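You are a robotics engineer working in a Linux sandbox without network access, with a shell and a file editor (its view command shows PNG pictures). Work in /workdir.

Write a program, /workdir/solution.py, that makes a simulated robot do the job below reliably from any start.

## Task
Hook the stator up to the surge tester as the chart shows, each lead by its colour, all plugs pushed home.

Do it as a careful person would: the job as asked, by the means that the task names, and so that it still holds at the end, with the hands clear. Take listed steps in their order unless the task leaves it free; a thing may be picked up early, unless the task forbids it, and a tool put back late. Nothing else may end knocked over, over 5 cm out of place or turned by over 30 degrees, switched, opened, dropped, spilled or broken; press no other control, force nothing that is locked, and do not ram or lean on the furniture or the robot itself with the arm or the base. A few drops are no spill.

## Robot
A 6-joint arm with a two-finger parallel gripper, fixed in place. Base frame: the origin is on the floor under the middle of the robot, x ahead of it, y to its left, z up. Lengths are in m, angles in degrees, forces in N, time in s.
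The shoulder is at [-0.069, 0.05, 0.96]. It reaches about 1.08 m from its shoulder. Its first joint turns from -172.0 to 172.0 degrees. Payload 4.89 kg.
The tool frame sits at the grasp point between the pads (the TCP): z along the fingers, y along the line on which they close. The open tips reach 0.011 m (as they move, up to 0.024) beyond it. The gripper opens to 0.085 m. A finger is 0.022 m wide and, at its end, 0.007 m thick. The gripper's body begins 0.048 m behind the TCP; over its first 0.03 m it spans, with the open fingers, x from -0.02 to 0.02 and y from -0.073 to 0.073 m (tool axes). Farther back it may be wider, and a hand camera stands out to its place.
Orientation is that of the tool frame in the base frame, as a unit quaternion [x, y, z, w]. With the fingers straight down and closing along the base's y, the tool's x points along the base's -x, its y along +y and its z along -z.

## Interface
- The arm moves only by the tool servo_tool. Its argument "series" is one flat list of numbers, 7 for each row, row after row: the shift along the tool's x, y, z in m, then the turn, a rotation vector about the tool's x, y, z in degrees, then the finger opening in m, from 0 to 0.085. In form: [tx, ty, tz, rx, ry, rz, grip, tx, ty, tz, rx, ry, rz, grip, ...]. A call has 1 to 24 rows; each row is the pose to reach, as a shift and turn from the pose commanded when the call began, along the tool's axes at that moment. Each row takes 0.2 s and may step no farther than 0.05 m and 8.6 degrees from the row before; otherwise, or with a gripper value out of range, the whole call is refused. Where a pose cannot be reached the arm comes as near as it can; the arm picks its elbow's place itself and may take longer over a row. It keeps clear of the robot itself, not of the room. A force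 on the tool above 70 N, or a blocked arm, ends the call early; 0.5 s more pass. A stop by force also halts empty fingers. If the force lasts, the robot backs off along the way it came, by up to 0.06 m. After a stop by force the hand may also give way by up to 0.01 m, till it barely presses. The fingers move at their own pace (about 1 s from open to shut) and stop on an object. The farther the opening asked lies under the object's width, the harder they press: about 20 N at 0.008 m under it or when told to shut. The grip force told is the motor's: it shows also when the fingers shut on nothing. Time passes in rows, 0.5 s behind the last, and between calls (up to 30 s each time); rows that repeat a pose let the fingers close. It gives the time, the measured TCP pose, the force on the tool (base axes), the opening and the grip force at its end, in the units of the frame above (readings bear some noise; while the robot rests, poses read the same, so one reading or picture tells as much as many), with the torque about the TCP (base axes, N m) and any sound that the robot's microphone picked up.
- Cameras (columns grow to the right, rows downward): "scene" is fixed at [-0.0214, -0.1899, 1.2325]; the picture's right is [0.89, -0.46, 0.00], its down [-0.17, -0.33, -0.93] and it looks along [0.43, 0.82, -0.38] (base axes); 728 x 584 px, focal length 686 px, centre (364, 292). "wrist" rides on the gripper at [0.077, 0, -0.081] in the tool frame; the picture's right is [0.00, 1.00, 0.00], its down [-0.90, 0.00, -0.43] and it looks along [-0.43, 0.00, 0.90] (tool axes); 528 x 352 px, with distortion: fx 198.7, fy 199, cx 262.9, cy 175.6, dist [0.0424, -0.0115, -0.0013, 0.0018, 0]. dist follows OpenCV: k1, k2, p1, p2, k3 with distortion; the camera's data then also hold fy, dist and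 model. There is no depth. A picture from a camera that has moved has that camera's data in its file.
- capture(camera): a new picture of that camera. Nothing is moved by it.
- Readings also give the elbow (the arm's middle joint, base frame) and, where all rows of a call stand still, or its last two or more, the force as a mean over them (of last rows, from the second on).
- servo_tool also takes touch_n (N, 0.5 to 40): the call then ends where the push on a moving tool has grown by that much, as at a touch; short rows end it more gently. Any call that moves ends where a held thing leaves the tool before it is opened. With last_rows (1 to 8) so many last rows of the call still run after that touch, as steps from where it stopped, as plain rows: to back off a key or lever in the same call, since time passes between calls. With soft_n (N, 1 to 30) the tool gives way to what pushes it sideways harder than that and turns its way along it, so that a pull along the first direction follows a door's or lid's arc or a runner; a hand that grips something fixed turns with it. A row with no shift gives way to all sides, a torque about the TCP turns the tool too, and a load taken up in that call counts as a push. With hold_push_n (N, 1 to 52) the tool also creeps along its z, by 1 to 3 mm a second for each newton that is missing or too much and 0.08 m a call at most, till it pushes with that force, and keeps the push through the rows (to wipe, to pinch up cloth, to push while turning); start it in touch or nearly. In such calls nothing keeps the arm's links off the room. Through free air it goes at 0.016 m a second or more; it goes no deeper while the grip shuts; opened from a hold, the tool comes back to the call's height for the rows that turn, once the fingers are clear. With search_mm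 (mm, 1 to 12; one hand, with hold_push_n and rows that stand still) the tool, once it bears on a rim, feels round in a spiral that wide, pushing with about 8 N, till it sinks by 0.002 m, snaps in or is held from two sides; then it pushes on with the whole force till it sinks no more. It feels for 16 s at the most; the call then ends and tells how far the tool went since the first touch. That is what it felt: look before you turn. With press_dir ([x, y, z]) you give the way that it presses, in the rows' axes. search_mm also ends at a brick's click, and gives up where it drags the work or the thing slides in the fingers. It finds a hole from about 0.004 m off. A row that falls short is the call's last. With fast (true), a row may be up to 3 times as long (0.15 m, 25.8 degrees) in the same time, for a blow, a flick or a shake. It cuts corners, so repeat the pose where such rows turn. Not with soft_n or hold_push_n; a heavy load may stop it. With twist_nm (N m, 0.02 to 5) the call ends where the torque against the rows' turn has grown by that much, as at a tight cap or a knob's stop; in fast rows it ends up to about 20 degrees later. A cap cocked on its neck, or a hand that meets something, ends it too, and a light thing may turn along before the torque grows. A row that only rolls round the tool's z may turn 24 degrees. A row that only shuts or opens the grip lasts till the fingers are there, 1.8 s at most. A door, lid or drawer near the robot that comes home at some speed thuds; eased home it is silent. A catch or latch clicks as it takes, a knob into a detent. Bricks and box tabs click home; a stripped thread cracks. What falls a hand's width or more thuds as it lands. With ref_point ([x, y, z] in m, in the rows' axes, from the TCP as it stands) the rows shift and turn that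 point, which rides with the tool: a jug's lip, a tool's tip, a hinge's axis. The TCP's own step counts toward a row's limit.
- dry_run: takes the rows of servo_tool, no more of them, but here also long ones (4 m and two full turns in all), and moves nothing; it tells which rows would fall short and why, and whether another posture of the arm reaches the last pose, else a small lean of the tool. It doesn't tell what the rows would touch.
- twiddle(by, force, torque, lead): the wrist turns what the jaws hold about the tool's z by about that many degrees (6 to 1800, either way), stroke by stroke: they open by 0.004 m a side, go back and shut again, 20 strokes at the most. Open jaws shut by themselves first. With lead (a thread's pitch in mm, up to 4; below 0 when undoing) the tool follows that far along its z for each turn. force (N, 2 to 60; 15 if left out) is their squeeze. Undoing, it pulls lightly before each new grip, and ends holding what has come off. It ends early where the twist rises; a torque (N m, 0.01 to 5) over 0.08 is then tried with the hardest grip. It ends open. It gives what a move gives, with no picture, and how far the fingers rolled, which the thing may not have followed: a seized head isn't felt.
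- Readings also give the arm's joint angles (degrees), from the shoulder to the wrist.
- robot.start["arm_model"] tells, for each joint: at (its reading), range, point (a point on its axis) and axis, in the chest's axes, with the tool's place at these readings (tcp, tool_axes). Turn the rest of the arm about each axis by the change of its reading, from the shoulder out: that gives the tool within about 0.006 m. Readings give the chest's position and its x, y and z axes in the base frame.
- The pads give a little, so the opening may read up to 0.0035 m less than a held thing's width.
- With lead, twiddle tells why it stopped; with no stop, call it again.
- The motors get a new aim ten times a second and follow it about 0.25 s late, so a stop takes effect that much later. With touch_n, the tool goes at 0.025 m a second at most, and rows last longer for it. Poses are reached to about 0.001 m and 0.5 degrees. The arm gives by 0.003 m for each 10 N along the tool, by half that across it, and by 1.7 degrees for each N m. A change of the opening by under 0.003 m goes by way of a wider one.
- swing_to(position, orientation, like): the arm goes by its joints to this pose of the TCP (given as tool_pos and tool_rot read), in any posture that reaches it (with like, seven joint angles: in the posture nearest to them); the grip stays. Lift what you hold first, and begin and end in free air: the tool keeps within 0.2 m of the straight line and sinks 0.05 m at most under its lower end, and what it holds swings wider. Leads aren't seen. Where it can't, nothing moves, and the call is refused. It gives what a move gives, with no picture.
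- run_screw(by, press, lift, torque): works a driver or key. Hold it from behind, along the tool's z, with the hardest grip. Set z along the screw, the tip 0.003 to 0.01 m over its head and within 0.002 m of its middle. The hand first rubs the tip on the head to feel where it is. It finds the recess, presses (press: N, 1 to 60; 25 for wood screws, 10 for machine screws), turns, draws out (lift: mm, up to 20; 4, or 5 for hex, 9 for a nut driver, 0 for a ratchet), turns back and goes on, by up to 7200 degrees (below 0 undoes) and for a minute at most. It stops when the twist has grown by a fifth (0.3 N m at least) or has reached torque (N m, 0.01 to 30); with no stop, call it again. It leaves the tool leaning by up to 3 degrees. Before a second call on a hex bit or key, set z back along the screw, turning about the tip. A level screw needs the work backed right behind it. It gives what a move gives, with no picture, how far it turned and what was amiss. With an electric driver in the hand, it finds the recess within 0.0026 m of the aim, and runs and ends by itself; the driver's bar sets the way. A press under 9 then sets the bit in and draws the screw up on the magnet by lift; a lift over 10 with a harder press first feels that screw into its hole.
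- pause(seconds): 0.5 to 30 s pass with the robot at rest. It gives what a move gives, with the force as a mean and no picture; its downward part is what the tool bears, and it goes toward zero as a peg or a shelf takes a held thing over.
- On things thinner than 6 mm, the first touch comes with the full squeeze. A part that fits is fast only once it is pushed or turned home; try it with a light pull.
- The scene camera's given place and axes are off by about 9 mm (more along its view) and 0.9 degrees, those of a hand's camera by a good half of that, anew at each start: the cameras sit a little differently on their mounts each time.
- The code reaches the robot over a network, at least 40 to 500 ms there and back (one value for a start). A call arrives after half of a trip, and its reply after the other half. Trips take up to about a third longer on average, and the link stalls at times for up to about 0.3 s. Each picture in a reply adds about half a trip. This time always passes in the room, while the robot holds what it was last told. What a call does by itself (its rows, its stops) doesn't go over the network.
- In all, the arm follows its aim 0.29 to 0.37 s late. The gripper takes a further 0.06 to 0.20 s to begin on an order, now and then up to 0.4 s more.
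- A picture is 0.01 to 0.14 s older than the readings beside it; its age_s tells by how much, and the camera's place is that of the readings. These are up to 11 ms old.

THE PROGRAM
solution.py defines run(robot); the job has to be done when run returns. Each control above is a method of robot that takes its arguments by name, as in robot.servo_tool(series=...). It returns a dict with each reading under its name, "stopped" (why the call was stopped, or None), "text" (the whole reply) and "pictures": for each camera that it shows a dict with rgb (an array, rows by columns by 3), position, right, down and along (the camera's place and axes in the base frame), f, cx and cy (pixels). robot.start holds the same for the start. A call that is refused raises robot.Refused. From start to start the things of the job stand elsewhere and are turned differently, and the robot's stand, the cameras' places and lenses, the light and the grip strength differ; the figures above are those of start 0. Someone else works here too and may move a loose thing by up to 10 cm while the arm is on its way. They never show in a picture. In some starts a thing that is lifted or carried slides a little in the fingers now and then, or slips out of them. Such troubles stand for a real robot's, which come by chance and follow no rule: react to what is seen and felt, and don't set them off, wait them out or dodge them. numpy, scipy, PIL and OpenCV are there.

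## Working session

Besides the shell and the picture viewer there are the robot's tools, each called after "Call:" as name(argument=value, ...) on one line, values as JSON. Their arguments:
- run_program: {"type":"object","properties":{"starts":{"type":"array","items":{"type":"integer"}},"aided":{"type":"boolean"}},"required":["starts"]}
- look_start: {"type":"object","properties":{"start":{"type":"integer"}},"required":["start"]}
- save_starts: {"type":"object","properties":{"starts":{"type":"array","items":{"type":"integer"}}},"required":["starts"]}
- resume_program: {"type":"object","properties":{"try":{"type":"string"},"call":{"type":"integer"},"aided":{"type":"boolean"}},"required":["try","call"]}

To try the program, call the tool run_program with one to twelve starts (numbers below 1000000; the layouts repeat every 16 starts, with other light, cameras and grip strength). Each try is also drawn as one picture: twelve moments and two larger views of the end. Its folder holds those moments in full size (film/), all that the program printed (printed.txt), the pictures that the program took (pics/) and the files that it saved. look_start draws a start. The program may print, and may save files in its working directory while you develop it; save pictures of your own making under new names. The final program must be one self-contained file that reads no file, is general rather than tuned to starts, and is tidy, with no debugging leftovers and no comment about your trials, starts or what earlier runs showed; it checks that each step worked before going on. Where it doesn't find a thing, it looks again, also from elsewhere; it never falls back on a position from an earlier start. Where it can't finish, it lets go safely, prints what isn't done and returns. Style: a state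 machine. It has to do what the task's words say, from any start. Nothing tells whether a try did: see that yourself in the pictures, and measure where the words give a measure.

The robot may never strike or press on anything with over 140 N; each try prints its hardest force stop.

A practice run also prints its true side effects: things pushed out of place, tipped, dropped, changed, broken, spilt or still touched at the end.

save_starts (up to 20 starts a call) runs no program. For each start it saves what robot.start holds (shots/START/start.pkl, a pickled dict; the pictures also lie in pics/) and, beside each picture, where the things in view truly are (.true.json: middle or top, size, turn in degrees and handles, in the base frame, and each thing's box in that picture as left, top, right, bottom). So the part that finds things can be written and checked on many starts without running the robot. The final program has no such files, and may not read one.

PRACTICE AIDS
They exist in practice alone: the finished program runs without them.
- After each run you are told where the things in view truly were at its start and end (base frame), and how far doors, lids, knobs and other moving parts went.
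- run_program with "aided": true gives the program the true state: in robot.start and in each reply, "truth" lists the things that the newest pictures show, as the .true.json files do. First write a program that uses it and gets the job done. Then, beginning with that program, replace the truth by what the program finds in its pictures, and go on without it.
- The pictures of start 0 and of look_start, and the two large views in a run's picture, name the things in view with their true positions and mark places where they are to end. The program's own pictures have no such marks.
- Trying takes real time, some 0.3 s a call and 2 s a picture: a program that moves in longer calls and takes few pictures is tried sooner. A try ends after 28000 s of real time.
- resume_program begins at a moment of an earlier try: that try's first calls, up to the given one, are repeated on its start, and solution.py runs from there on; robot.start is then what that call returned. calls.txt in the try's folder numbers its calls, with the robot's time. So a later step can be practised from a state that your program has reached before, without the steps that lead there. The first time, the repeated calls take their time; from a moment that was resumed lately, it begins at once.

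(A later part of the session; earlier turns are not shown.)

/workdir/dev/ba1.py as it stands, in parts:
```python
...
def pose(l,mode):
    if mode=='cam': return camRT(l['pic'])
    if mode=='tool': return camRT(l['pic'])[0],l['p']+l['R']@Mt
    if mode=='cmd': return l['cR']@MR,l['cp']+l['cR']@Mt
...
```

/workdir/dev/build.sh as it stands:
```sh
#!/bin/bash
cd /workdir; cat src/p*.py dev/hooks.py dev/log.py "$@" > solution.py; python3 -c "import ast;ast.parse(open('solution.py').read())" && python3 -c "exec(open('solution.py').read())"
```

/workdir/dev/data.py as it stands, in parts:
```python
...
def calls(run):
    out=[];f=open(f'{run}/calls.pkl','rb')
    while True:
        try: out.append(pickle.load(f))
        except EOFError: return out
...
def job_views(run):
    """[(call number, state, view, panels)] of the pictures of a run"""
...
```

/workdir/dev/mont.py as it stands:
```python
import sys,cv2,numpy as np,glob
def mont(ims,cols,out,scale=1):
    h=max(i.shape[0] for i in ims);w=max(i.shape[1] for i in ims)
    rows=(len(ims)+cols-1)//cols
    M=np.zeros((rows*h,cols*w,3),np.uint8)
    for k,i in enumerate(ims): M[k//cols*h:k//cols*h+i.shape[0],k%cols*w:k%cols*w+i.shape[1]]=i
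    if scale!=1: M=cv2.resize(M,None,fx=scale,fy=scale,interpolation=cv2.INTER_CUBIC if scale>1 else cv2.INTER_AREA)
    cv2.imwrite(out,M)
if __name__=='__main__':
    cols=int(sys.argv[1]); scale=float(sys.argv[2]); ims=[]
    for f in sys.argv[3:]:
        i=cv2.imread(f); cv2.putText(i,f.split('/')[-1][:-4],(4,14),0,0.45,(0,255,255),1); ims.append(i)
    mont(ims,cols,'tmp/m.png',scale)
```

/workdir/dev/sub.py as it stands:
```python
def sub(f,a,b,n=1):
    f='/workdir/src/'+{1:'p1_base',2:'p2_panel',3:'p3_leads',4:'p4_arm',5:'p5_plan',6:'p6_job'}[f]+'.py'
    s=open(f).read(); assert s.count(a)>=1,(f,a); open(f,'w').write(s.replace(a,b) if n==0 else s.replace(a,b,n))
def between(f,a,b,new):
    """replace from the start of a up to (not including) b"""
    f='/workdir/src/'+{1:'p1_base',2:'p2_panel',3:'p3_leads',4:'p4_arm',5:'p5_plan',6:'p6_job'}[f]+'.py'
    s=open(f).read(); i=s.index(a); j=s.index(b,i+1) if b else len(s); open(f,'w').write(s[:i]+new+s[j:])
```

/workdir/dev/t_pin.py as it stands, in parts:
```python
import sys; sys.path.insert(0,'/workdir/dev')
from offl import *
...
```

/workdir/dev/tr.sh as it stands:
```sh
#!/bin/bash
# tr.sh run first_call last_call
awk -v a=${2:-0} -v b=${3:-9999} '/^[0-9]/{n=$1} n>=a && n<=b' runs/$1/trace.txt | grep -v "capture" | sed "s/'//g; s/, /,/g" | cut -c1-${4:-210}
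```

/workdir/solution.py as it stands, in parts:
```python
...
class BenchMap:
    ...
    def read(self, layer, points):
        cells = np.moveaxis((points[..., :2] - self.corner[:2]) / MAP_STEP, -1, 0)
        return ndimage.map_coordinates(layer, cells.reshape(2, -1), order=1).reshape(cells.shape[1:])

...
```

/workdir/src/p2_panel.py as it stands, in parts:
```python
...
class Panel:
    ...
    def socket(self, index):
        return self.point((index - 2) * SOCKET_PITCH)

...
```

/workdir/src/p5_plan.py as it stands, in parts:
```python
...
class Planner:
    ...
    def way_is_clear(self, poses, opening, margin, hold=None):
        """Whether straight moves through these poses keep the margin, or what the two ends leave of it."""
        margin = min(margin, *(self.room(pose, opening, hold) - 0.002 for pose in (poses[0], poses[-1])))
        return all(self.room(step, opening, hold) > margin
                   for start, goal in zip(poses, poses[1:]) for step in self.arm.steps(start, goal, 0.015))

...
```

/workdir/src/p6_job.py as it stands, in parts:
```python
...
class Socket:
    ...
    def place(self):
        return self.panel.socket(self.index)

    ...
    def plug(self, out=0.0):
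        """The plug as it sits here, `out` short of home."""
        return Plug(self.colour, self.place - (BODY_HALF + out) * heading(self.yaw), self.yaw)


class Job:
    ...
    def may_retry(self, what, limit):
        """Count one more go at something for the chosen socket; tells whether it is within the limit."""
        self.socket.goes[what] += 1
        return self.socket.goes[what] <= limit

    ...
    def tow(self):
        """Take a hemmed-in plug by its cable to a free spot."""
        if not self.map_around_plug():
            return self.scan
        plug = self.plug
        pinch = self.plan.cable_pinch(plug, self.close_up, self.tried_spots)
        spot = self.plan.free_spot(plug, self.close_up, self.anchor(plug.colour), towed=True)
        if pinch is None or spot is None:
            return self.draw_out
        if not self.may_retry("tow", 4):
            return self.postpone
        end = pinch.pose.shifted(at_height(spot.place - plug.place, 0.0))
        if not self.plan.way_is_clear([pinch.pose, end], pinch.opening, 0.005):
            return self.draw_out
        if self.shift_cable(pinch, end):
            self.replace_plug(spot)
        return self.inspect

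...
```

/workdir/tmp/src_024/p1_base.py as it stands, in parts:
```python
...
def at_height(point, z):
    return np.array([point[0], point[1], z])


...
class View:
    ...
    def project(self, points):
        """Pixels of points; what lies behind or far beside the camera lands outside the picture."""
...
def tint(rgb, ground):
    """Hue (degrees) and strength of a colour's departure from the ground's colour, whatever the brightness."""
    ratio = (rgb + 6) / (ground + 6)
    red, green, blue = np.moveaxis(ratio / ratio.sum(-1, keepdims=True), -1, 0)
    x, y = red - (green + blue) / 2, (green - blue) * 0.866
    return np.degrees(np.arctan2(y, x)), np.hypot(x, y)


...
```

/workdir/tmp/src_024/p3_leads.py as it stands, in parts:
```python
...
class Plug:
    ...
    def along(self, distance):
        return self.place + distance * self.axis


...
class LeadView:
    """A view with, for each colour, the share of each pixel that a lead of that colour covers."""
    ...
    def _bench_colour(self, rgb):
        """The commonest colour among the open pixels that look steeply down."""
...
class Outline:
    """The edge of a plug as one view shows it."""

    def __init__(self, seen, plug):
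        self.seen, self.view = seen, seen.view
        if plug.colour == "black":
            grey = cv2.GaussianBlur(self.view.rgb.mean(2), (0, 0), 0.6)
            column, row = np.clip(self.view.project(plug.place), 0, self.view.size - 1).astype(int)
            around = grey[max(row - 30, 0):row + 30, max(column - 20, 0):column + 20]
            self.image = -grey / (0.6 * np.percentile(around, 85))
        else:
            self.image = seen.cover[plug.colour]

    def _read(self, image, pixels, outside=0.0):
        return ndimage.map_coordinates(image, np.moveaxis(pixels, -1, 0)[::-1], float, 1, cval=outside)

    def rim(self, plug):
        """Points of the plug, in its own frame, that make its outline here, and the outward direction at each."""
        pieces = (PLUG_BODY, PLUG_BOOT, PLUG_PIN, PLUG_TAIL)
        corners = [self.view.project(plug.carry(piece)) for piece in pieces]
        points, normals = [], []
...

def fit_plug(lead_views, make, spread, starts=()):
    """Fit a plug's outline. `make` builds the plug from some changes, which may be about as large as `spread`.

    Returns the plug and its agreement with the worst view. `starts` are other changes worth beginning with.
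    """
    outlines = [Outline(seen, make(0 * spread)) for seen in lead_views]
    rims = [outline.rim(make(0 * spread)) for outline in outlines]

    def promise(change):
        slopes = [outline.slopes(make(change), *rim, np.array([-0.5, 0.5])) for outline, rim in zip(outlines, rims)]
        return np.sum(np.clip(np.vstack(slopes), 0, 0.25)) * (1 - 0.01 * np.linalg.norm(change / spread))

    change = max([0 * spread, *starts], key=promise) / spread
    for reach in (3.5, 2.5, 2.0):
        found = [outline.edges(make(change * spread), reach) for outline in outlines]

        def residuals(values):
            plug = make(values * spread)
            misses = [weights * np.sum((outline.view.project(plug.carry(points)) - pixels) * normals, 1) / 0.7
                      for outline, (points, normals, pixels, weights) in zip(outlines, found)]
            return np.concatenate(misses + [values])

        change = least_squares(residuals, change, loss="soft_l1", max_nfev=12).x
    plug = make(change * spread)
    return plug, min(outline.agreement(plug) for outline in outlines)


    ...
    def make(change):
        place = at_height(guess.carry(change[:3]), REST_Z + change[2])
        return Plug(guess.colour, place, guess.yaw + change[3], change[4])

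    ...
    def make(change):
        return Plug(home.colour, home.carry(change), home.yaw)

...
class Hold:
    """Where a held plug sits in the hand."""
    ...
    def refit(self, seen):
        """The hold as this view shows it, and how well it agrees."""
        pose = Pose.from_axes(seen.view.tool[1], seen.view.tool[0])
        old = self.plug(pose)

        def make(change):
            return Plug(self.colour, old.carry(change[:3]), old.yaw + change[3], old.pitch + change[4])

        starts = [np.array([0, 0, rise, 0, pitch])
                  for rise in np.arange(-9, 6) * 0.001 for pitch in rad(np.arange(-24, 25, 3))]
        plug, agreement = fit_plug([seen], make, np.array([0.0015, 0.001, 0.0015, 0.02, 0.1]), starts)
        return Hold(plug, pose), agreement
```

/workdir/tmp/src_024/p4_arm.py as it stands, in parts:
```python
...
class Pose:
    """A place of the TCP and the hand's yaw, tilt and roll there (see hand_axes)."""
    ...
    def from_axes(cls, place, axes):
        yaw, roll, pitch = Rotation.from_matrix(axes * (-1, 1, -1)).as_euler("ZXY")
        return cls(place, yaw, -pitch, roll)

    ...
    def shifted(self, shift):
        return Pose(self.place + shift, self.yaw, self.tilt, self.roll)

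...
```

View /workdir/tmp/m.png

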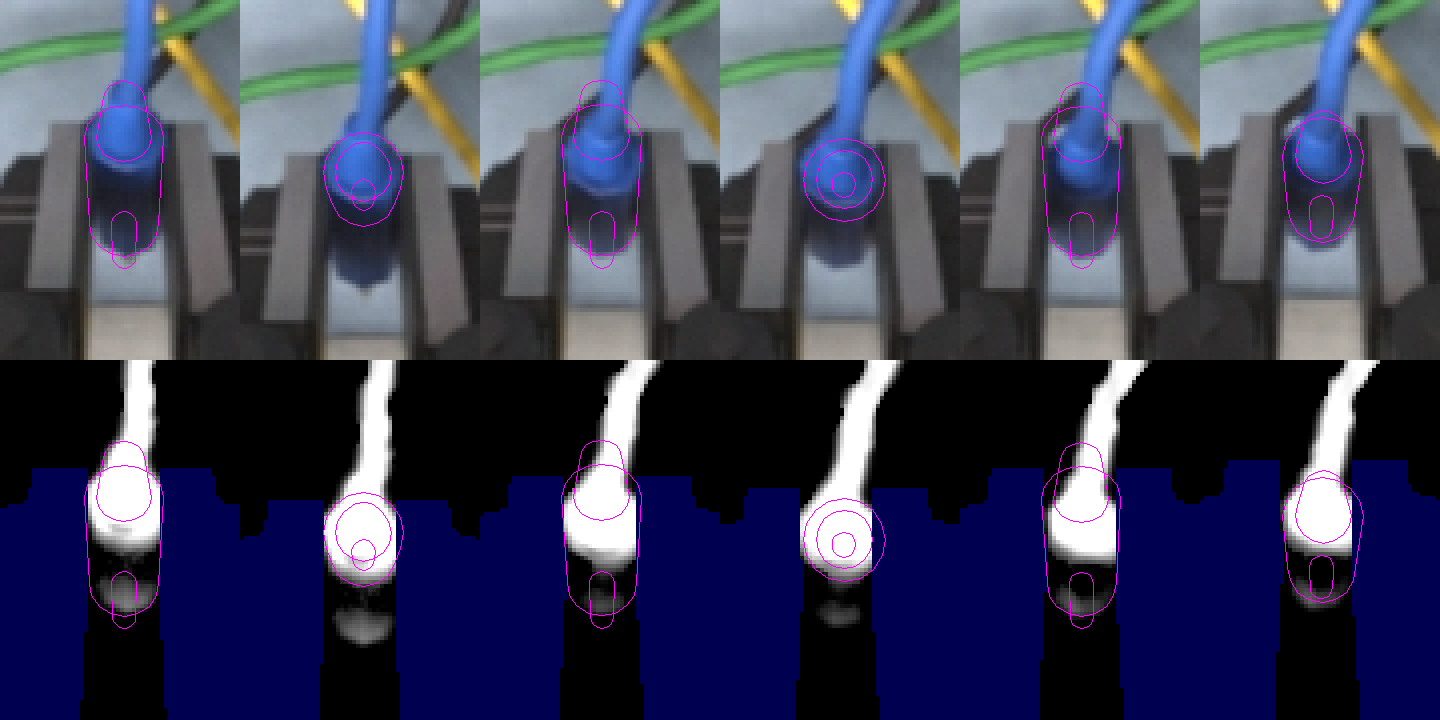

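```bash
cd /workdir && sed -n 1,221p src/p1_base.py
```

```text
"""Hook the stator up to the surge tester: five leads, ten plugs.

The job is a state machine (class Job). Its main line is

    find_bench > find_panels > measure_panels > scan > choose
    > inspect > grasp > carry > sight_socket > aim > push_home > release > choose ... > check > finish

with side states for a lead under a box (free_lead, peel), a plug that the fingers cannot get at (draw_out, tow,
fetch, postpone) and a step that went wrong (give_back, put_down, back_off, lost, reseat, start_over).
"""
from collections import Counter
from itertools import product

import cv2
import numpy as np
from scipy import ndimage
from scipy.optimize import least_squares
from scipy.spatial import KDTree
from scipy.spatial.transform import Rotation

# Lengths are in metres, angles in radians, forces in newtons.
BENCH_Z = 0.74
SOCKET_HEIGHT, SOCKET_PITCH, RING_RADIUS, HOLE_RADIUS = 0.04, 0.04, 0.008, 0.0022
PANEL_WIDTH = 0.22
BODY_HALF, BODY_RADIUS, PIN_LENGTH, BOOT_LENGTH = 0.0134, 0.0065, 0.013, 0.0102
CABLE_RADIUS, LEAD_LENGTH = 0.0024, 0.47
COLOURS = ("red", "yellow", "green", "blue", "black")
HUES = {"red": (-3, 20), "yellow": (42, 22), "green": (115, 40), "blue": (215, 30)}
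CAMERA_MOUNT, CAMERA_SIGHT = np.array([0.0768, 0.0, -0.0814]), np.array([-0.3, 0.0, 0.954])
UP = np.array([0.0, 0.0, 1.0])
rad = np.radians


def heading(yaw):
    return np.array([np.cos(yaw), np.sin(yaw), 0.0])


def left_of(yaw):
    return np.array([-np.sin(yaw), np.cos(yaw), 0.0])


def wrap(angle):
    return (angle + np.pi) % (2 * np.pi) - np.pi


def at_height(point, z):
    return np.array([point[0], point[1], z])


def turn(rotvec):
    return Rotation.from_rotvec(rotvec).as_matrix()


def turn_between(start, end):
    """The rotation vector, in the axes of `start`, that takes it to `end`."""
    return Rotation.from_matrix(start.T @ end).as_rotvec()


def hand_axes(yaw, tilt, roll=0.0):
    """Fingers down, tips ahead by `tilt` along `yaw`, camera behind; `roll` leans the hand to the right."""
    ahead = heading(yaw)
    z = np.sin(tilt) * ahead - np.cos(tilt) * UP
    x = -np.cos(tilt) * ahead - np.sin(tilt) * UP
    return turn(ahead * roll) @ np.column_stack([x, np.cross(z, x), z])


def disc(radius):
    return cv2.getStructuringElement(cv2.MORPH_ELLIPSE, (2 * radius + 1, 2 * radius + 1))


# ---------------------------------------------------------------- the hand's shape

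def tip_reach(opening):
    """How far the finger tips lie beyond the TCP."""
    return np.sqrt(0.0575 ** 2 - (opening / 2 - 0.0057) ** 2) - 0.033


def hand_parts(opening):
    """Convex parts of the fingers and the palm: (outline in the tool's y and z, half width in x)."""
    pad, tip = opening / 2, tip_reach(opening)
    swing = rad(32.7) - np.arcsin((pad - 0.0057) / 0.0575)
    knuckle_y, knuckle_z = 0.0306 + 0.0318 * np.cos(swing), -0.0835 + 0.0318 * np.sin(swing)
    side = [
        ([(pad, tip), (pad + 0.008, tip), (pad + 0.008, tip - 0.038), (pad, tip - 0.038)], 0.011),
        ([(pad + 0.006, tip - 0.005), (pad + 0.013, tip - 0.008), (pad + 0.015, tip - 0.04),
          (pad + 0.003, tip - 0.04)], 0.009),
        ([(pad + 0.002, tip - 0.039), (pad + 0.014, tip - 0.038), (pad + 0.032, tip - 0.048),
          (pad + 0.028, tip - 0.058), (pad + 0.002, tip - 0.05)], 0.0145),
        ([(pad + 0.031, tip - 0.047), (knuckle_y + 0.007, knuckle_z), (knuckle_y, knuckle_z - 0.007),
          (pad + 0.019, tip - 0.052)], 0.0145),
        ([(pad + 0.001, tip - 0.043), (pad + 0.013, tip - 0.039), (0.021, -0.08), (0.007, -0.074)], 0.0195),
        ([(knuckle_y, knuckle_z + 0.005), (knuckle_y, knuckle_z - 0.007), (0.03, -0.091), (0.03, -0.075)], 0.014),
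    ]
    parts = [(np.array(outline) * (sign, 1), half) for outline, half in side for sign in (1, -1)]
    palm = np.array([(-0.02, -0.047), (0.02, -0.047), (0.038, -0.064), (0.038, -0.1), (-0.038, -0.1), (-0.038, -0.064)])
    return parts + [(palm, 0.017)]


def prism_points(outline, half, spacing=0.008):
    """Points along the edges of an outline drawn out to either side in x."""
    rim = np.vstack([np.linspace(a, b, int(np.linalg.norm(b - a) / spacing) + 1, endpoint=False)
                     for a, b in zip(outline, np.roll(outline, -1, 0))])
    return np.vstack([np.column_stack([np.full(len(rim), x), rim]) for x in (-half, 0.0, half)])


def hand_points(opening):
    """Points on the whole hand with its camera and its side box, in the tool frame."""
    points = [prism_points(*part) for part in hand_parts(opening)]
    around = np.linspace(0, 2 * np.pi, 16, endpoint=False)
    for z in np.arange(-0.092, -0.24, -0.02):
        points.append(np.column_stack([0.04 * np.cos(around), 0.04 * np.sin(around), np.full(16, z)]))
    cube = np.array([(x, y, z) for x in (-1, 0, 1) for y in (-1, 0, 1) for z in (-1, 0, 1)])
    points.append(cube * (0.012, 0.02, 0.021) + (-0.046, 0, -0.099))
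    points.append(cube * (0.02, 0.018, 0.02) + (0.084, 0, -0.095))
    return np.vstack(points)


# ---------------------------------------------------------------- pictures

class View:
    """A picture and its camera. `mount` corrects the camera's told place: a shift and a turn in its own axes."""

    def __init__(self, picture, mount=None, tool=None, opening=None):
        self.rgb = np.asarray(picture["rgb"], np.float32)
        u, _, vt = np.linalg.svd(np.column_stack([picture["right"], picture["down"], picture["along"]]))
        self.told_axes, self.told_place = u @ vt, np.array(picture["position"], float)
        self.focal = np.array([picture["f"], picture.get("fy", picture["f"])], float)
        self.centre = np.array([picture["cx"], picture["cy"]], float)
        self.dist = np.array(picture.get("dist", np.zeros(5)), float)
        self.size = np.array(self.rgb.shape[1::-1])
        self.tool, self.opening = tool, opening
        self.set_mount(np.zeros(6) if mount is None else mount)

    def set_mount(self, mount):
        self.place = self.told_place + self.told_axes @ mount[:3]
        self.axes = self.told_axes @ turn(mount[3:])

    def project(self, points):
        """Pixels of points; what lies behind or far beside the camera lands outside the picture."""
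        local = (points - self.place) @ self.axes
        depth = np.maximum(local[..., 2], 1e-4)
        x, y = local[..., 0] / depth, local[..., 1] / depth
        k1, k2, p1, p2 = self.dist[:4]
        r2 = np.minimum(x * x + y * y, 3.2)
        scale = 1 + k1 * r2 + k2 * r2 * r2
        x, y = np.clip(x, -6, 6), np.clip(y, -6, 6)
        bent = np.stack([x * scale + 2 * p1 * x * y + p2 * (r2 + 2 * x * x),
                         y * scale + 2 * p2 * x * y + p1 * (r2 + 2 * y * y)], -1)
        return bent * self.focal + self.centre

    def rays(self, pixels):
        plain = (np.asarray(pixels, float).reshape(-1, 1, 2) - self.centre) / self.focal
        plain = cv2.undistortPoints(plain, np.eye(3), self.dist).reshape(-1, 2)
        return np.column_stack([plain, np.ones(len(plain))]) @ self.axes.T

    def on_level(self, pixels, z):
        """Where the rays through these pixels meet the height z."""
        rays = self.rays(pixels)
        return self.place + rays * ((z - self.place[2]) / np.minimum(rays[:, 2:], -1e-3))

    def sample(self, image, points, outside=0.0):
        """An image of this view's size, read at a grid of points in space."""
        pixels = self.project(points).astype(np.float32)
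        return cv2.remap(image, pixels[..., 0], pixels[..., 1], cv2.INTER_LINEAR,
                         borderMode=cv2.BORDER_CONSTANT, borderValue=outside)

    def hand_mask(self, margin=3):
        """The pixels that the hand may cover."""
        mask = np.zeros(self.rgb.shape[:2], np.uint8)
        if self.tool is not None:
            axes, tcp = self.tool
            for part in hand_parts(self.opening):
                pixels = self.project(prism_points(*part) @ axes.T + tcp)
                cv2.fillConvexPoly(mask, cv2.convexHull(np.round(pixels * 16).astype(np.int32)), 1, shift=4)
        return cv2.dilate(mask, disc(margin)) > 0


def tint(rgb, ground):
    """Hue (degrees) and strength of a colour's departure from the ground's colour, whatever the brightness."""
    ratio = (rgb + 6) / (ground + 6)
    red, green, blue = np.moveaxis(ratio / ratio.sum(-1, keepdims=True), -1, 0)
    x, y = red - (green + blue) / 2, (green - blue) * 0.866
    return np.degrees(np.arctan2(y, x)), np.hypot(x, y)


def hue_masks(rgb, ground, least):
    """Per lead colour, the pixels that have its hue at least so strongly."""
    hue, strength = tint(rgb, ground)
    return {colour: (strength > least) & (np.abs((hue - middle + 180) % 360 - 180) < spread)
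            for colour, (middle, spread) in HUES.items()}


def find_work_area(views):
    """Middle of the coloured leads on the bench and the yaw that faces across them, or None."""
    strands = []
    for view in views:
        ground = cv2.medianBlur(view.rgb.astype(np.uint8), 31).astype(np.float32)
        bluish = ground[..., 2] > 0.97 * ground[..., 1]
        for colour, mask in hue_masks(view.rgb, ground, 0.07).items():
            mask = (mask & bluish & (view.rgb.max(2) > 35)).astype(np.uint8)
            count, labels = cv2.connectedComponents(cv2.dilate(mask, disc(4)))
            for label in range(1, count):
                rows, columns = np.nonzero((labels == label) & (mask > 0))
                if len(rows) < 40:
                    continue
                points = view.on_level(np.column_stack([columns, rows]), BENCH_Z)[:, :2]
                along = np.linalg.svd(points - points.mean(0), full_matrices=False)[2][0]
                offsets = (points - points.mean(0)) @ along
                middle, length = points.mean(0) + along * (offsets.max() + offsets.min()) / 2, np.ptp(offsets)
                if 0.15 < length < 1.4 * LEAD_LENGTH and 0.25 < np.linalg.norm(middle) < 1.05:
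                    strands.append((colour, middle, np.arctan2(along[1], along[0]), length))
    groups = [[s for s in strands if np.linalg.norm(s[1] - middle) < 0.25 and abs(np.sin(s[2] - angle)) < 0.45]
              for _, middle, angle, _ in strands]
    groups = [group for group in groups if len({s[0] for s in group}) >= 3]
    if not groups:
        return None
    group = max(groups, key=lambda g: sum(s[3] ** 2 for s in g))
    weights = np.array([s[3] ** 3 for s in group])
    middle = at_height(np.average([s[1] for s in group], 0, weights), BENCH_Z)
    yaw = np.angle(np.sum(weights * np.exp(2j * np.array([s[2] for s in group])))) / 2 + np.pi / 2
    return middle, wrap(yaw if heading(yaw) @ middle > 0 else yaw + np.pi)
```

```bash
cd /workdir && cat > dev/t133b.py <<'E'
from data import *
run='runs/026_start133'
C=calls(run); V=job_views(run); tiles=[]
for n,state,v,P in V:
    if state=='aim' and n==460:
        J=[c[3] for c in C if c[0]<=n and c[1]=='keep' and c[2]=='job' and c[3]['state']=='aim'][-1]
        h=Hold.__new__(Hold); h.colour=J['plug'][0]; h.place,h.axis=J['hold']
        seen=LeadView(v,P,0); pose=Pose.from_axes(v.tool[1],v.tool[0])
        c=np.round(v.project(h.plug(pose).place)).astype(int)
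        rgb=cv2.GaussianBlur(v.rgb,(0,0),0.6); g=seen._bench_colour(rgb); hue,st=tint(rgb,g); print(g)
        for r in range(c[1]-20,c[1]+30,2): print(r,rgb[r,c[0]].round(),hue[r,c[0]].round(),st[r,c[0]].round(3),seen.cover['blue'][r,c[0]].round(2))
E
dev/py dev/t133b.py; dev/tr.sh 026_start133 503 545 200 | grep -v '^[0-9].*r[0-9]* *p'
```

```text
[111.8357 120.0823 130.1129]
205 [ 44.  75. 137.] -140.0 0.261 1.0
207 [ 49.  83. 152.] -140.0 0.263 1.0
209 [ 44.  81. 152.] -141.0 0.284 1.0
211 [ 41.  78. 147.] -142.0 0.289 1.0
213 [ 40.  75. 143.] -141.0 0.29 1.0
215 [ 40.  74. 140.] -141.0 0.288 1.0
217 [ 39.  71. 134.] -140.0 0.278 1.0
219 [ 33.  58. 113.] -138.0 0.281 1.0
221 [ 47.  63. 105.] -134.0 0.18 0.89
223 [27. 34. 58.] -131.0 0.169 0.83
225 [19. 24. 39.] -131.0 0.139 0.66
227 [20. 23. 33.] -126.0 0.086 0.37
229 [20. 21. 29.] -113.0 0.059 0.07
231 [22. 23. 31.] -111.0 0.053 0.03
233 [23. 24. 33.] -112.0 0.055 0.04
235 [25. 28. 38.] -126.0 0.065 0.25
237 [29. 33. 46.] -129.0 0.081 0.34
239 [32. 38. 54.] -132.0 0.095 0.42
241 [35. 42. 60.] -133.0 0.098 0.44
243 [62. 68. 81.] -124.0 0.031 0.06
245 [ 95. 100. 108.] 6.0 0.006 0.0
247 [ 97. 105. 114.] 178.0 0.002 0.0
249 [ 93. 102. 110.] 175.0 0.005 0.0
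251 [ 89.  96. 105.] -163.0 0.005 0.0
253 [80. 87. 95.] -157.0 0.002 0.0
# ===== carry C blue cpu31
# way_round -> [P[0.4358,-0.59,0.883] y-32 t31]
504 t1196.4 r10 {touch_n: 4} p[0.4359,-0.5907,0.8831] F[0.2,0.3,0.2] w0.0126 g42.6 
# ===== sight_socket C blue cpu31
# is_in_place -> True
# ===== aim C blue cpu31
506 t1200.6 r4 {touch_n: 4} p[0.4425,-0.595,0.8239] F[0.2,-0.5,-0.2] w0.0126 g43.4 
# refit -> [hold[-2.5,0.0,22.5] y0.0 t19.9,hold[-3.4,0.8,21.7] y-0.3 t32.0,0.8]
# roll_at -> 0.0
508 t1205.7 r8 {touch_n: 4} p[0.4891,-0.6233,0.7971] F[-0.1,0.2,-0.6] w0.0126 g42.4 
# ===== push_home C blue cpu31
512 t1211.6 r6 {touch_n: 3} p[0.4965,-0.6288,0.7944] F[0.9,0.3,-3.7] w0.0126 g43.0 {stopped: stopped in row 5: the force on the tool changed by as much a}
513 t1215.0 r5 {hold_push_n: 9,search_mm: 5,press_dir: [-0.85,-0.01,0.52]} p[0.5025,-0.6326,0.7945] F[-3.6,3.7,-2.6] w0.0126 g42.7 {stopped: stopped in row 5: it sank and bears again,or is held from t
# press -> [True,hold[-3.4,0.8,21.7] y-0.3 t32.0,hold[-4.0,0.4,20.3] y-0.5 t31.3]
# ===== release C blue cpu31
# ===== choose C blue cpu31
# ===== check C blue cpu31
# is_in_place -> True
# fit_seated_plug -> [red,-0.0007,1.0]
# judge -> [A,False]
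# fit_seated_plug -> [yellow,-0.0002,1.0]
# judge -> [B,False]
# fit_seated_plug -> [blue,0.0003,1.0]
# judge -> [C,False]
# fit_seated_plug -> [black,-0.001,1.0]
# judge -> [SENSE,False]
# fit_seated_plug -> [green,-0.0004,1.0]
# judge -> [EARTH,False]
525 t1242.3 r4 {touch_n: 8} p[0.2841,-0.7568,0.8695] F[-0.1,0.3,-0.6] w0.0848 g0.0 
# is_in_place -> True
# fit_seated_plug -> [red,-0.0004,1.0]
# judge -> [U,False]
# fit_seated_plug -> [yellow,-0.0002,0.9107]
# judge -> [V,False]
# fit_seated_plug -> [blue,-0.0001,1.0]
# judge -> [W,False]
# fit_seated_plug -> [black,0.0012,0.75]
# judge -> [TH,False]
# fit_seated_plug -> [green,-0.0002,1.0]
# judge -> [FRAME,False]
# ===== reseat C blue cpu32
# roll_at -> 0.0
528 t1248.3 r3 {touch_n: 4} p[0.2726,-0.7996,0.8246] F[-0.5,-0.2,0.5] w0.022 g0.0 
529 t1250.4 r2 {touch_n: 3} p[0.2769,-0.8026,0.801] F[0.7,0.0,-0.8] w0.022 g0.0 
530 t1251.8 r1 {touch_n: 3} p[0.277,-0.8027,0.8005] F[0.3,-0.1,-0.1] w0.022 g0.0 
# press -> [False,hold[-2.3,0.0,22.4] y0.0 t20.0,hold[-2.7,0.4,22.8] y-0.2 t19.6]
# ===== release TH black cpu32
# ===== choose TH black cpu32
# ===== check TH black cpu32
539 t1270.8 r1 {touch_n: 8} p[0.4872,-0.5884,0.8708] F[0.9,0.8,0.0] w0.0852 g0.0 
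# is_in_place -> True
# fit_seated_plug -> [red,-0.0008,1.0]
# judge -> [A,False]
# fit_seated_plug -> [yellow,-0.0008,1.0]
# judge -> [B,False]
# fit_seated_plug -> [blue,0.0004,1.0]
# judge -> [C,False]
# fit_seated_plug -> [black,-0.0009,1.0]
# judge -> [SENSE,False]
# fit_seated_plug -> [green,-0.0005,1.0]
# judge -> [EARTH,False]
543 t1277.6 r1 {touch_n: 8} p[0.2911,-0.7209,0.8699] F[0.5,-0.3,-0.2] w0.0852 g0.0 
# is_in_place -> True
# fit_seated_plug -> [red,0.0005,1.0]
# judge -> [U,False]
# fit_seated_plug -> [yellow,-0.0002,0.9057]
# judge -> [V,False]
# fit_seated_plug -> [blue,0.0004,1.0]
# judge -> [W,False]
# fit_seated_plug -> [black,0.0013,0.5818]
# judge -> [TH,False]
# fit_seated_plug -> [green,0.0004,1.0]
# judge -> [FRAME,False]
# ===== finish TH black cpu33
```

```bash
cd /workdir && cat > dev/t_shade.py <<'E'
from data import *
from multiprocessing import Pool
import copy
def variants(seen,h,pose):
    out=[seen]
    v=seen.view
    grey=cv2.GaussianBlur(v.rgb.mean(2),(0,0),0.6)
    col,row=v.project(h.plug(pose).place).astype(int)
    light=np.percentile(grey[max(row-30,0):row+30,max(col-20,0):col+20],85)
    for top,span in ((0.7,0.4),(0.55,0.3)):
        s=copy.copy(seen); s.cover=dict(seen.cover)
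        s.cover[h.colour]=np.maximum(seen.cover[h.colour],np.clip((top-grey/light)/span,0,1)); out.append(s)
    return out
def one(run):
    try: C=calls(run); V=job_views(run)
    except Exception as e: return []
    res=[]
    for n,state,v,P in V:
        if state!='aim': continue
        J=[c[3] for c in C if c[0]<=n and c[1]=='keep' and c[2]=='job' and c[3]['state']=='aim'][-1]
        h=Hold.__new__(Hold); h.colour=J['plug'][0]; h.place,h.axis=J['hold']
        if h.colour=='black': continue
        seen=LeadView(v,P,0); pose=Pose.from_axes(v.tool[1],v.tool[0]); r=[]
        for s in variants(seen,h,pose):
            h2,a=h.refit(s); t,p=h.plug(pose),h2.plug(pose)
            r.append((a,max(np.linalg.norm(p.along(e)-t.along(e)) for e in (-0.013,0.026)),np.degrees(p.pitch-t.pitch),h2.place[1]))
        res.append((run,n,h.colour,r))
    return res
if __name__=='__main__':
    runs=sorted(glob.glob('runs/02[2-6]_start*'))
    R=sum(Pool(8).map(one,runs),[])
    pickle.dump(R,open('tmp/shade.pkl','wb'))
    for col in ('red','yellow','green','blue'):
        A=np.array([r[3] for r in R if r[2]==col])
        print(col,len(A),'low agree',(A[...,0]<0.5).sum(0),'moved>2.8',(A[...,1]>0.0028).sum(0),'>5',(A[...,1]>0.005).sum(0),'median dev',np.median(A[...,1],0)*1000,'mean agree',A[...,0].mean(0), 'y std',A[...,3].std(0)*1000)
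    for r in R:
        if max(x[1] for x in r[3])>0.004 or min(x[0] for x in r[3])<0.55: print(r[0][5:],r[1],r[2],' | '.join('%.2f %.1f %.0f'%(x[0],x[1]*1000,x[2]) for x in r[3]))
E
nproc; time dev/py dev/t_shade.py
```

```text
2
red 61 low agree [0 0 0] moved>2.8 [2 2 3] >5 [0 0 0] median dev [1.8191 1.843  1.8213] mean agree [0.9994 0.9704 0.9803] y std [0.4461 0.4696 0.463 ]
yellow 66 low agree [0 1 0] moved>2.8 [13 13 13] >5 [4 3 3] median dev [1.6107 1.5525 1.5639] mean agree [0.9873 0.9692 0.9848] y std [0.5691 0.6027 0.5899]
green 60 low agree [0 0 0] moved>2.8 [7 6 6] >5 [1 2 2] median dev [1.9937 1.9948 2.0002] mean agree [0.9946 0.9713 0.9766] y std [0.4975 0.4781 0.5018]
blue 65 low agree [0 0 1] moved>2.8 [12  5  8] >5 [3 0 2] median dev [1.7692 1.821  1.8348] mean agree [0.981  0.9724 0.9711] y std [0.5273 0.4536 0.4822]
022_start64 173 yellow 1.00 7.6 -14 | 1.00 7.6 -14 | 1.00 7.6 -14
022_start67 132 yellow 1.00 6.8 -17 | 1.00 6.9 -17 | 1.00 6.8 -17
022_start69 300 green 1.00 5.4 7 | 1.00 5.5 7 | 1.00 5.4 6
024_start81 539 blue 0.69 5.7 -2 | 1.00 3.5 -1 | 0.42 2.1 2
024_start91 280 yellow 1.00 4.0 -8 | 1.00 4.0 -8 | 1.00 4.0 -8
024_start95 305 blue 1.00 4.0 -5 | 1.00 4.3 -5 | 1.00 4.0 -5
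025_start113 362 yellow 0.55 11.8 -14 | 0.84 8.4 -14 | 0.96 10.8 2
025_start113 371 yellow 0.68 13.2 -25 | 0.49 1.4 1 | 0.82 1.5 -0
026_start133 312 green 1.00 5.0 2 | 1.00 5.2 3 | 1.00 5.2 2
026_start133 460 blue 1.00 17.3 -26 | 0.88 1.9 -1 | 0.88 2.1 -2
026_start133 484 blue 0.59 15.7 -30 | 0.86 1.9 -4 | 0.80 5.8 -11
026_start133 507 blue 0.80 4.4 -12 | 1.00 4.4 -12 | 1.00 5.0 -7
026_start135 76 green 1.00 4.3 -9 | 1.00 4.1 -9 | 1.00 4.3 -9
real	0m53.765s
user	1m40.087s
sys	0m5.440s
```

```bash
cd /workdir && cp -r src tmp/src_026 && cat > tmp/e.py <<'E'
import sys; sys.path.insert(0,'/workdir/dev')
from sub import sub
sub(3,'''    """The edge of a plug as one view shows it."""

    def __init__(self, seen, plug):
        self.seen, self.view = seen, seen.view
        if plug.colour == "black":
            grey = cv2.GaussianBlur(self.view.rgb.mean(2), (0, 0), 0.6)
            column, row = np.clip(self.view.project(plug.place), 0, self.view.size - 1).astype(int)
            around = grey[max(row - 30, 0):row + 30, max(column - 20, 0):column + 20]
            self.image = -grey / (0.6 * np.percentile(around, 85))
        else:
            self.image = seen.cover[plug.colour]
''','''    """The edge of a plug as one view shows it. In the fingers' shade colours fade, so there darkness counts too."""

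    def __init__(self, seen, plug, in_shade=False):
        self.seen, self.view, self.image = seen, seen.view, seen.cover[plug.colour]
        if plug.colour == "black" or in_shade:
            grey = cv2.GaussianBlur(self.view.rgb.mean(2), (0, 0), 0.6)
            column, row = np.clip(self.view.project(plug.place), 0, self.view.size - 1).astype(int)
            grey /= np.percentile(grey[max(row - 30, 0):row + 30, max(column - 20, 0):column + 20], 85)
            dark = np.clip((0.7 - grey) / 0.4, 0, 1)
            self.image = -grey / 0.6 if plug.colour == "black" else np.maximum(self.image, dark)
''')
sub(3,'def fit_plug(lead_views, make, spread, starts=()):','def fit_plug(lead_views, make, spread, starts=(), in_shade=False):')
sub(3,'outlines = [Outline(seen, make(0 * spread)) for seen in lead_views]','outlines = [Outline(seen, make(0 * spread), in_shade) for seen in lead_views]')
sub(3,'np.array([0.0015, 0.001, 0.0015, 0.02, 0.1]), starts)','np.array([0.0015, 0.001, 0.0015, 0.02, 0.1]), starts, in_shade=True)')
sub(6,'''        if pinch is None or spot is None:
            return self.draw_out
        if not self.may_retry("tow", 4):
            return self.postpone
        end = pinch.pose.shifted(at_height(spot.place - plug.place, 0.0))
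        if not self.plan.way_is_clear([pinch.pose, end], pinch.opening, 0.005):
            return self.draw_out
''','''        end = pinch and spot and pinch.pose.shifted(at_height(spot.place - plug.place, 0.0))
        if not end or not self.plan.way_is_clear([pinch.pose, end], pinch.opening, 0.005):
            return self.draw_out if self.may_retry("make room", 2 + 2 * self.socket.times_put_off) else self.postpone
        if not self.may_retry("tow", 4):
            return self.postpone
''')
E
python3 tmp/e.py && dev/py dev/t133.py && cat src/p5_plan.py
```

```text
460 blue 0.8846153846153846 21.2494848413071 [-0.0017  0.001   0.0228] 0.9047619047619048
484 blue 0.8571428571428571 23.59199261232894 [-0.0008  0.0005  0.0229] 0.4782608695652174
507 blue 1.0 31.72850932586808 [-0.0044  0.0005  0.0217] 0.6521739130434783


# ---------------------------------------------------------------- where the hand may go

FINGER_HALF_WIDTH, FINGER_THICKNESS = 0.011, 0.008
STAND_OFF, RELEASE = 0.085, 0.022
CLUTTER_TOP = BENCH_Z + 0.14


def patch(alongs, asides):
    """A level grid of offsets, given in millimetres."""
    return np.array([(along, aside, 0.0) for along in alongs for aside in asides]) * 0.001


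def laid(offsets, place, yaw):
    return offsets @ np.array([heading(yaw), left_of(yaw), UP]) + place


def tips_on_bench(place, yaw, tilt):
    """The pose that has the middle of the nearly shut finger tips over a place and their rear edge on the bench."""
    tip = tip_reach(2 * BODY_RADIUS)
    height = BENCH_Z + tip * np.cos(tilt) + FINGER_HALF_WIDTH * abs(np.sin(tilt))
    return Pose(at_height(place, height) - tip * np.sin(tilt) * heading(yaw), yaw, tilt)


class Pinch:
    """A pose with the finger tips on the bench, the opening to come down with, and what lies under the fingers."""

    def __init__(self, pose, opening, crowding):
        self.pose, self.opening, self.crowding = pose, opening, crowding
        self.stroke, self.way, self.most_pull = 0.0, [], 0.0


class Planner:
    """Knows the boxes, the seated plugs and the clutter, and picks poses and ways that keep clear of them."""

    def __init__(self, arm, panels, seated):
        self.arm, self.panels, self.seated = arm, panels, seated
        self.shapes = {}
        self.edge = self.clutter = None

    @property
    def front(self):
        """The point on the bench between the two faces."""
        return at_height(np.mean([panel.pose[:3] for panel in self.panels], 0), BENCH_Z)

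    @property
    def yaw(self):
        """The yaw that faces both boxes."""
        across = self.panels[0].pose[:3] - self.panels[1].pose[:3]
        yaw = np.arctan2(-across[0], across[1])
        return yaw if np.cos(yaw - self.panels[0].yaw) > 0 else wrap(yaw + np.pi)

    def box_distance(self, points):
        return np.min([panel.distance(points) for panel in self.panels], 0)

    def is_raised(self, panel):
        """Whether a box stands on something."""
        lowest = min(other.pose[2] for other in self.panels)
        return panel.pose[2] > min(BENCH_Z + SOCKET_HEIGHT + 0.001, lowest + 0.0013)

    def edge_distance(self, points):
        """How far points lie within the bench's front edge."""
        inward, offset = self.edge or (heading(self.yaw), self.front @ heading(self.yaw) - 0.4)
        return points @ inward - offset

    def distance(self, points):
        """How far points are from the boxes, the seated plugs and the clutter."""
        distance = self.box_distance(points)
        if self.clutter:
            beside = self.clutter.query(points[..., :2], distance_upper_bound=0.08)[0]
            distance = np.minimum(distance, np.hypot(beside, np.maximum(points[..., 2] - CLUTTER_TOP, 0.0)))
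        for socket in self.seated:
            offsets, out = points - socket.place, -heading(socket.yaw)
            beside = offsets - np.clip(offsets @ out, 0, 0.042)[..., None] * out
            distance = np.minimum(distance, np.linalg.norm(beside, axis=-1) - BODY_RADIUS)
        return distance

    def hand(self, pose, opening):
        key = round(max(opening, 0.0), 3)
        if key not in self.shapes:
            self.shapes[key] = hand_points(key)
        return pose.carry(self.shapes[key])

    def room(self, pose, opening, hold=None):
        """The least distance of the hand, and of a plug in it, from what stands on the bench."""
        points = self.hand(pose, opening)
        if hold:
            points = np.vstack([points, hold.plug(pose).carry(np.vstack([PLUG_BODY, PLUG_PIN]))])
        return self.distance(points).min()

    def room_above(self, pose, opening):
        """The room on the way down to a pose."""
        return min(self.room(pose.shifted(rise * UP), opening) for rise in (0.0, 0.012, 0.025, 0.05))

    def way_is_clear(self, poses, opening, margin, hold=None):
        """Whether straight moves through these poses keep the margin, or what the two ends leave of it."""
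        margin = min(margin, *(self.room(pose, opening, hold) - 0.002 for pose in (poses[0], poses[-1])))
        return all(self.room(step, opening, hold) > margin
                   for start, goal in zip(poses, poses[1:]) for step in self.arm.steps(start, goal, 0.015))

    def within_reach(self, pose):
        """The pose, brought as far toward the robot as it takes for the arm to reach it."""
        inward = -heading(np.arctan2(pose.place[1], pose.place[0]))
        return next(filter(self.arm.reaches, (pose.shifted(back * inward) for back in np.arange(0, 0.2, 0.02))), pose)

    def way_over(self, start, goal, opening):
        """Poses that take the empty hand up, across and down to a goal."""
        near = np.linalg.norm((goal.place - start.place)[:2]) < 0.06 and abs(wrap(goal.yaw - start.yaw)) < rad(30)
        for height in ([0.0] if near else []) + [0.16, 0.19, 0.25, 0.3]:
            way = [self.within_reach(pose.raised_to(BENCH_Z + height)) for pose in (start, goal)] + [goal]
            if self.way_is_clear([start] + way, opening, 0.02):
                break
        return way

    def way_round(self, start, goal, hold):
        """Poses that take a held plug to a goal at its height, round the boxes; None if there is no such way."""
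        back = -heading(self.yaw)
        along, swing = goal.place - start.place, wrap(goal.yaw - start.yaw)
        along -= (along @ back) * back
        detours = [[]] + [[Pose(start.place + out * back + share * along, start.yaw + turned * swing, start.tilt)]
                          for out in (0.02, 0.04, 0.07, 0.1, 0.14, 0.18) for share in (0.4, 0.15, 0.0)
                          for turned in (0.5, 0.0)]
        for detour in detours:
            if self.way_is_clear([start] + detour + [goal], 2 * BODY_RADIUS, 0.012, hold) and all(
                    map(self.arm.reaches, detour)):
                return detour + [goal]
        return None

    def roll_at(self, socket, hold):
        """The least roll of the hand about a held plug that leaves room to push it home and let go, or None."""
        options = []
        for roll in rad([0, 8, -8, 16, -16, 24, -24, 32, -32]):
            home = hold.pose_for(socket.plug().place, socket.yaw, roll)
            room = min(self.room(home, 2 * BODY_RADIUS), self.room(home, RELEASE))
            if room > 0.0012 and home.tilt < rad(38) and self.arm.reaches(home):
                others = min(panel.distance(self.hand(home, RELEASE)).min()
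                             for panel in self.panels if panel is not socket.panel)
                options.append((abs(roll) - 40 * min(room, 0.003) - 40 * min(others, 0.008), roll))
        return min(options)[1] if options else None

    def _best(self, options, margin, suits=lambda pinch: True):
        """The cheapest of some (cost, pinch) that suits and that the arm can reach and come down to."""
        for _, pinch in sorted(options, key=lambda option: option[0]):
            if (self.room(pinch.pose, pinch.opening) > margin and self.room_above(pinch.pose, pinch.opening) > margin
                    and self.arm.reaches(pinch.pose) and self.arm.reaches(pinch.pose.shifted(0.055 * UP))
                    and suits(pinch)):
                return pinch
        return None

    @staticmethod
    def _crowding(bench, layer, place, yaw, inner, opening):
        """How much of other leads lies where the fingers come down and shut."""
        asides = np.arange(inner * 1000, (opening / 2 + FINGER_THICKNESS) * 1000 + 1.1)
        sides = [bench.read(layer, laid(patch(range(-13, 10, 2), side * asides), place, yaw)) for side in (1, -1)]
        return float(np.sum(np.clip((np.array(sides) - 0.35) / 0.4, 0, 1))) / 20

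    def grasp(self, plug, bench=None, margin=0.004):
        """How to take a plug by its body so that it can be pushed home; None if the hand has no room."""
        others = bench and bench.others(plug.colour)
        place, options = plug.along(-0.0015), []
        for skew in (0, -8, 8, -16, 16):
            yaw = plug.yaw + rad(skew)
            for play in (0.011, 0.007, 0.0045):
                opening = 2 * BODY_RADIUS + play + 0.02 * np.tan(rad(abs(skew)))
                crowding = self._crowding(bench, others, place, yaw, 0.0085, opening) if bench else 0.0
                for tilt in (20, 25, 30):
                    cost = 3 * min(crowding, 1) + crowding + abs(skew) / 16 + (tilt - 20) / 12 + (0.011 - play) * 60
                    options.append((cost, Pinch(tips_on_bench(place, yaw, rad(tilt)), opening, crowding)))
        return self._best(options, margin)

    def cable_pinch(self, plug, bench, skip=()):
        """How to take a lead by its cable near the plug; None if no spot is free."""
        others, options = bench.others(plug.colour), []
        for index in range(3, min(len(plug.cable) - 2, 36)):
            place, along = plug.cable[index], plug.cable[index - 2] - plug.cable[index + 2]
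            if bench.read(bench.cover[plug.colour], plug.cable[index - 2:index + 3]).min() < 0.3:
                continue
            repeats = sum(np.linalg.norm((place - tried)[:2]) < 0.012 for tried in skip)
            for skew, play in ((0, 0.009), (0, 0.005), (-20, 0.008), (20, 0.008)):
                yaw = np.arctan2(along[1], along[0]) + rad(skew)
                opening = 2 * CABLE_RADIUS + play + 0.02 * np.tan(rad(abs(skew)))
                crowding = self._crowding(bench, others, place, yaw, 0.0, opening)
                for tilt in (10, 25):
                    cost = 3 * crowding + index / 12 + abs(skew) / 30 - 100 * play + tilt / 40 + 2 * repeats
                    options.append((cost, Pinch(tips_on_bench(place, yaw, rad(tilt)), opening, crowding)))
        return self._best([option for option in options if option[1].crowding < 1.2], 0.005)

    def peel(self, plug, panel, bench, skip=()):
        """How to pinch a cable near where it runs under a box, and the way that peels it out from there."""
        others, options = bench.others(plug.colour), []
        inward = -np.sign(panel.local(plug.cable[-1])[1] + 0.5 * panel.local(plug.place)[1]) * left_of(panel.yaw)
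        for index in range(max(len(plug.cable) - 24, 1), len(plug.cable) - 4):
            place, along = plug.cable[index], plug.cable[max(index - 2, 0)] - plug.cable[index + 2]
            repeats = sum(np.linalg.norm((place - tried)[:2]) < 0.012 for tried in skip)
            for (skew, tilt), reverse in product(((0, 0), (0, 12), (0, 24), (-22, 0), (22, 0), (-15, 12), (15, 12)),
                                                 (0, np.pi)):
                yaw = np.arctan2(along[1], along[0]) + rad(skew) + reverse
                opening = 0.015 + 0.022 * np.tan(rad(abs(skew)))
                crowding = self._crowding(bench, others, place, yaw, 0.002, opening)
                cost = (3 * crowding + min(index / 6, 1 + (len(plug.cable) - index) / 20) + abs(skew) / 40
                        + tilt / 40 + 2 * repeats - np.cos(yaw - panel.yaw))
                options.append((cost, Pinch(tips_on_bench(place, yaw, rad(tilt)), opening, crowding)))

        def has_way(pinch):
            start = pinch.pose.shifted(0.018 * UP)
            clear = start.shifted(-max(panel.local(start.place)[0] + 0.085, 0.0) * heading(panel.yaw))
            end = clear.shifted(-max(panel.local(clear.place)[0] + 0.15, 0.0) * heading(panel.yaw) + 0.17 * inward)
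            pinch.way, pinch.most_pull = [start, clear, end], panel.most_pull
            return self.way_is_clear(pinch.way, 0.003, 0.008) and all(map(self.arm.reaches, pinch.way))

        return self._best(options, 0.005, has_way)

    def hook(self, plug, bench, skip=(), pinned=False):
        """Where shut fingers can get between a cable and the boxes, and how far to draw them back from there."""
        others, options = bench.others(plug.colour), []
        lacking = max(0.007 - self.room_above(tips_on_bench(plug.place, plug.yaw, rad(20)), 0.022), 0.008)
        first, last = (max(len(plug.cable) - 22, 0), len(plug.cable) - 10) if pinned else (0, len(plug.cable) - 2)
        for index in range(first, min(last, first + 44)):
            place, along = plug.cable[index], plug.cable[max(index - 2, 0)] - plug.cable[index + 2]
            across = np.arctan2(along[0], -along[1])
            sides = np.array([heading(across), -heading(across)])
            across += np.pi * np.argmin(self.box_distance(place + 0.02 * sides) - 0.01 * sides @ heading(self.yaw))
            repeats = sum(np.linalg.norm((place - tried)[:2]) < 0.02 for tried in skip)
            for skew in (0, -15, 15):
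                for gap in (0.005, 0.003):
                    yaw = across + rad(skew)
                    middle = place + (CABLE_RADIUS + gap + 0.01) * heading(yaw)
                    under = bench.read(others, laid(patch(range(-12, 3, 2), range(-9, 10, 2)), middle, yaw))
                    crowding = float(np.sum(np.clip((under - 0.35) / 0.4, 0, 1))) / 10
                    pinch = Pinch(tips_on_bench(middle, yaw, rad(25)), 0.0, crowding)
                    pinch.stroke = gap + (0.08 if pinned else min(0.8 * lacking + 0.001 * index, 0.07))
                    farness = (last - index if pinned else index) / 8
                    options.append((3 * crowding + farness + abs(skew) / 30 - 100 * gap + 2 * repeats, pinch))
        return self._best(options, 0.003)

    def pull_in(self, pinch, hidden):
        """Where to take a pinched cable so that it comes far away from a place and stays on the open bench."""
        goals = [pinch.pose.shifted(length * heading(self.yaw + rad(angle)))
                 for length in (0.06, 0.1, 0.14) for angle in range(-80, 81, 20)]
        goals.sort(key=lambda goal: -np.linalg.norm(goal.place - hidden) - 0.5 * self.edge_distance(goal.place))
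        return next((goal for goal in goals if self.room(goal, pinch.opening) > 0.02 and self.arm.reaches(goal)
                     and self.way_is_clear([pinch.pose, goal], pinch.opening, 0.01)), None)

    def free_spot(self, plug, bench, anchor=None, towed=False):
        """A nearby place and yaw where a plug could be grasped with ease; a towed plug must trail there unhindered."""
        others = bench.others(plug.colour)
        taken = np.max([others, bench.unseen * 0.5, (1 - bench.bare) * 0.4], 0)
        close, wide = patch(range(-24, 31, 3), range(-21, 22, 3)), patch(range(-36, 41, 4), range(-32, 33, 4))
        body, options = patch(range(-14, 19, 4), range(-6, 7, 3)), []
        shifts = patch(range(-140, 41, 10), range(-160, 161, 10))
        for shift in shifts[-shifts[:, 0] >= np.maximum(np.abs(shifts[:, 1]), 0.03)] if towed else shifts:
            place = at_height(laid(shift, plug.place, plug.yaw), REST_Z)
            if self.edge_distance(place) < 0.05 or self.distance(place) < (0.045 if towed else 0.06):
                continue
            if anchor is not None and np.linalg.norm(place - anchor) > max(np.linalg.norm(plug.place - anchor), 0.4):
                continue
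            cost = 8 * np.linalg.norm(shift)
            if towed:
                trail = laid(np.linspace(0, 1, 7)[:, None, None] * shift + body, plug.place, plug.yaw)
                cost += 40 * np.clip(bench.read(others, trail) - 0.3, 0, 1).mean() + 12 * abs(shift[1])
            for swing in (0,) if towed else (0, -25, 25):
                yaw = plug.yaw + rad(swing)
                crowding = sum(weight * np.clip(bench.read(taken, laid(zone, place, yaw)) - 0.25, 0, 1).mean()
                               for weight, zone in ((60, close), (12, wide)))
                options.append((cost + crowding + abs(swing) / 100, Plug(plug.colour, place, yaw)))
        for _, spot in sorted(options, key=lambda option: option[0])[:150]:
            pose = tips_on_bench(spot.place, spot.yaw, rad(22))
            if self.room(pose, 0.024) > (0.01 if towed else 0.018) and self.arm.reaches(pose):
                return spot
        return None
```

```bash
cd /workdir && dev/build.sh && python3 -c "import ast;ast.parse(open('solution.py').read())" && awk 'length>120' src/p*.py
```

```text
(no output)
```

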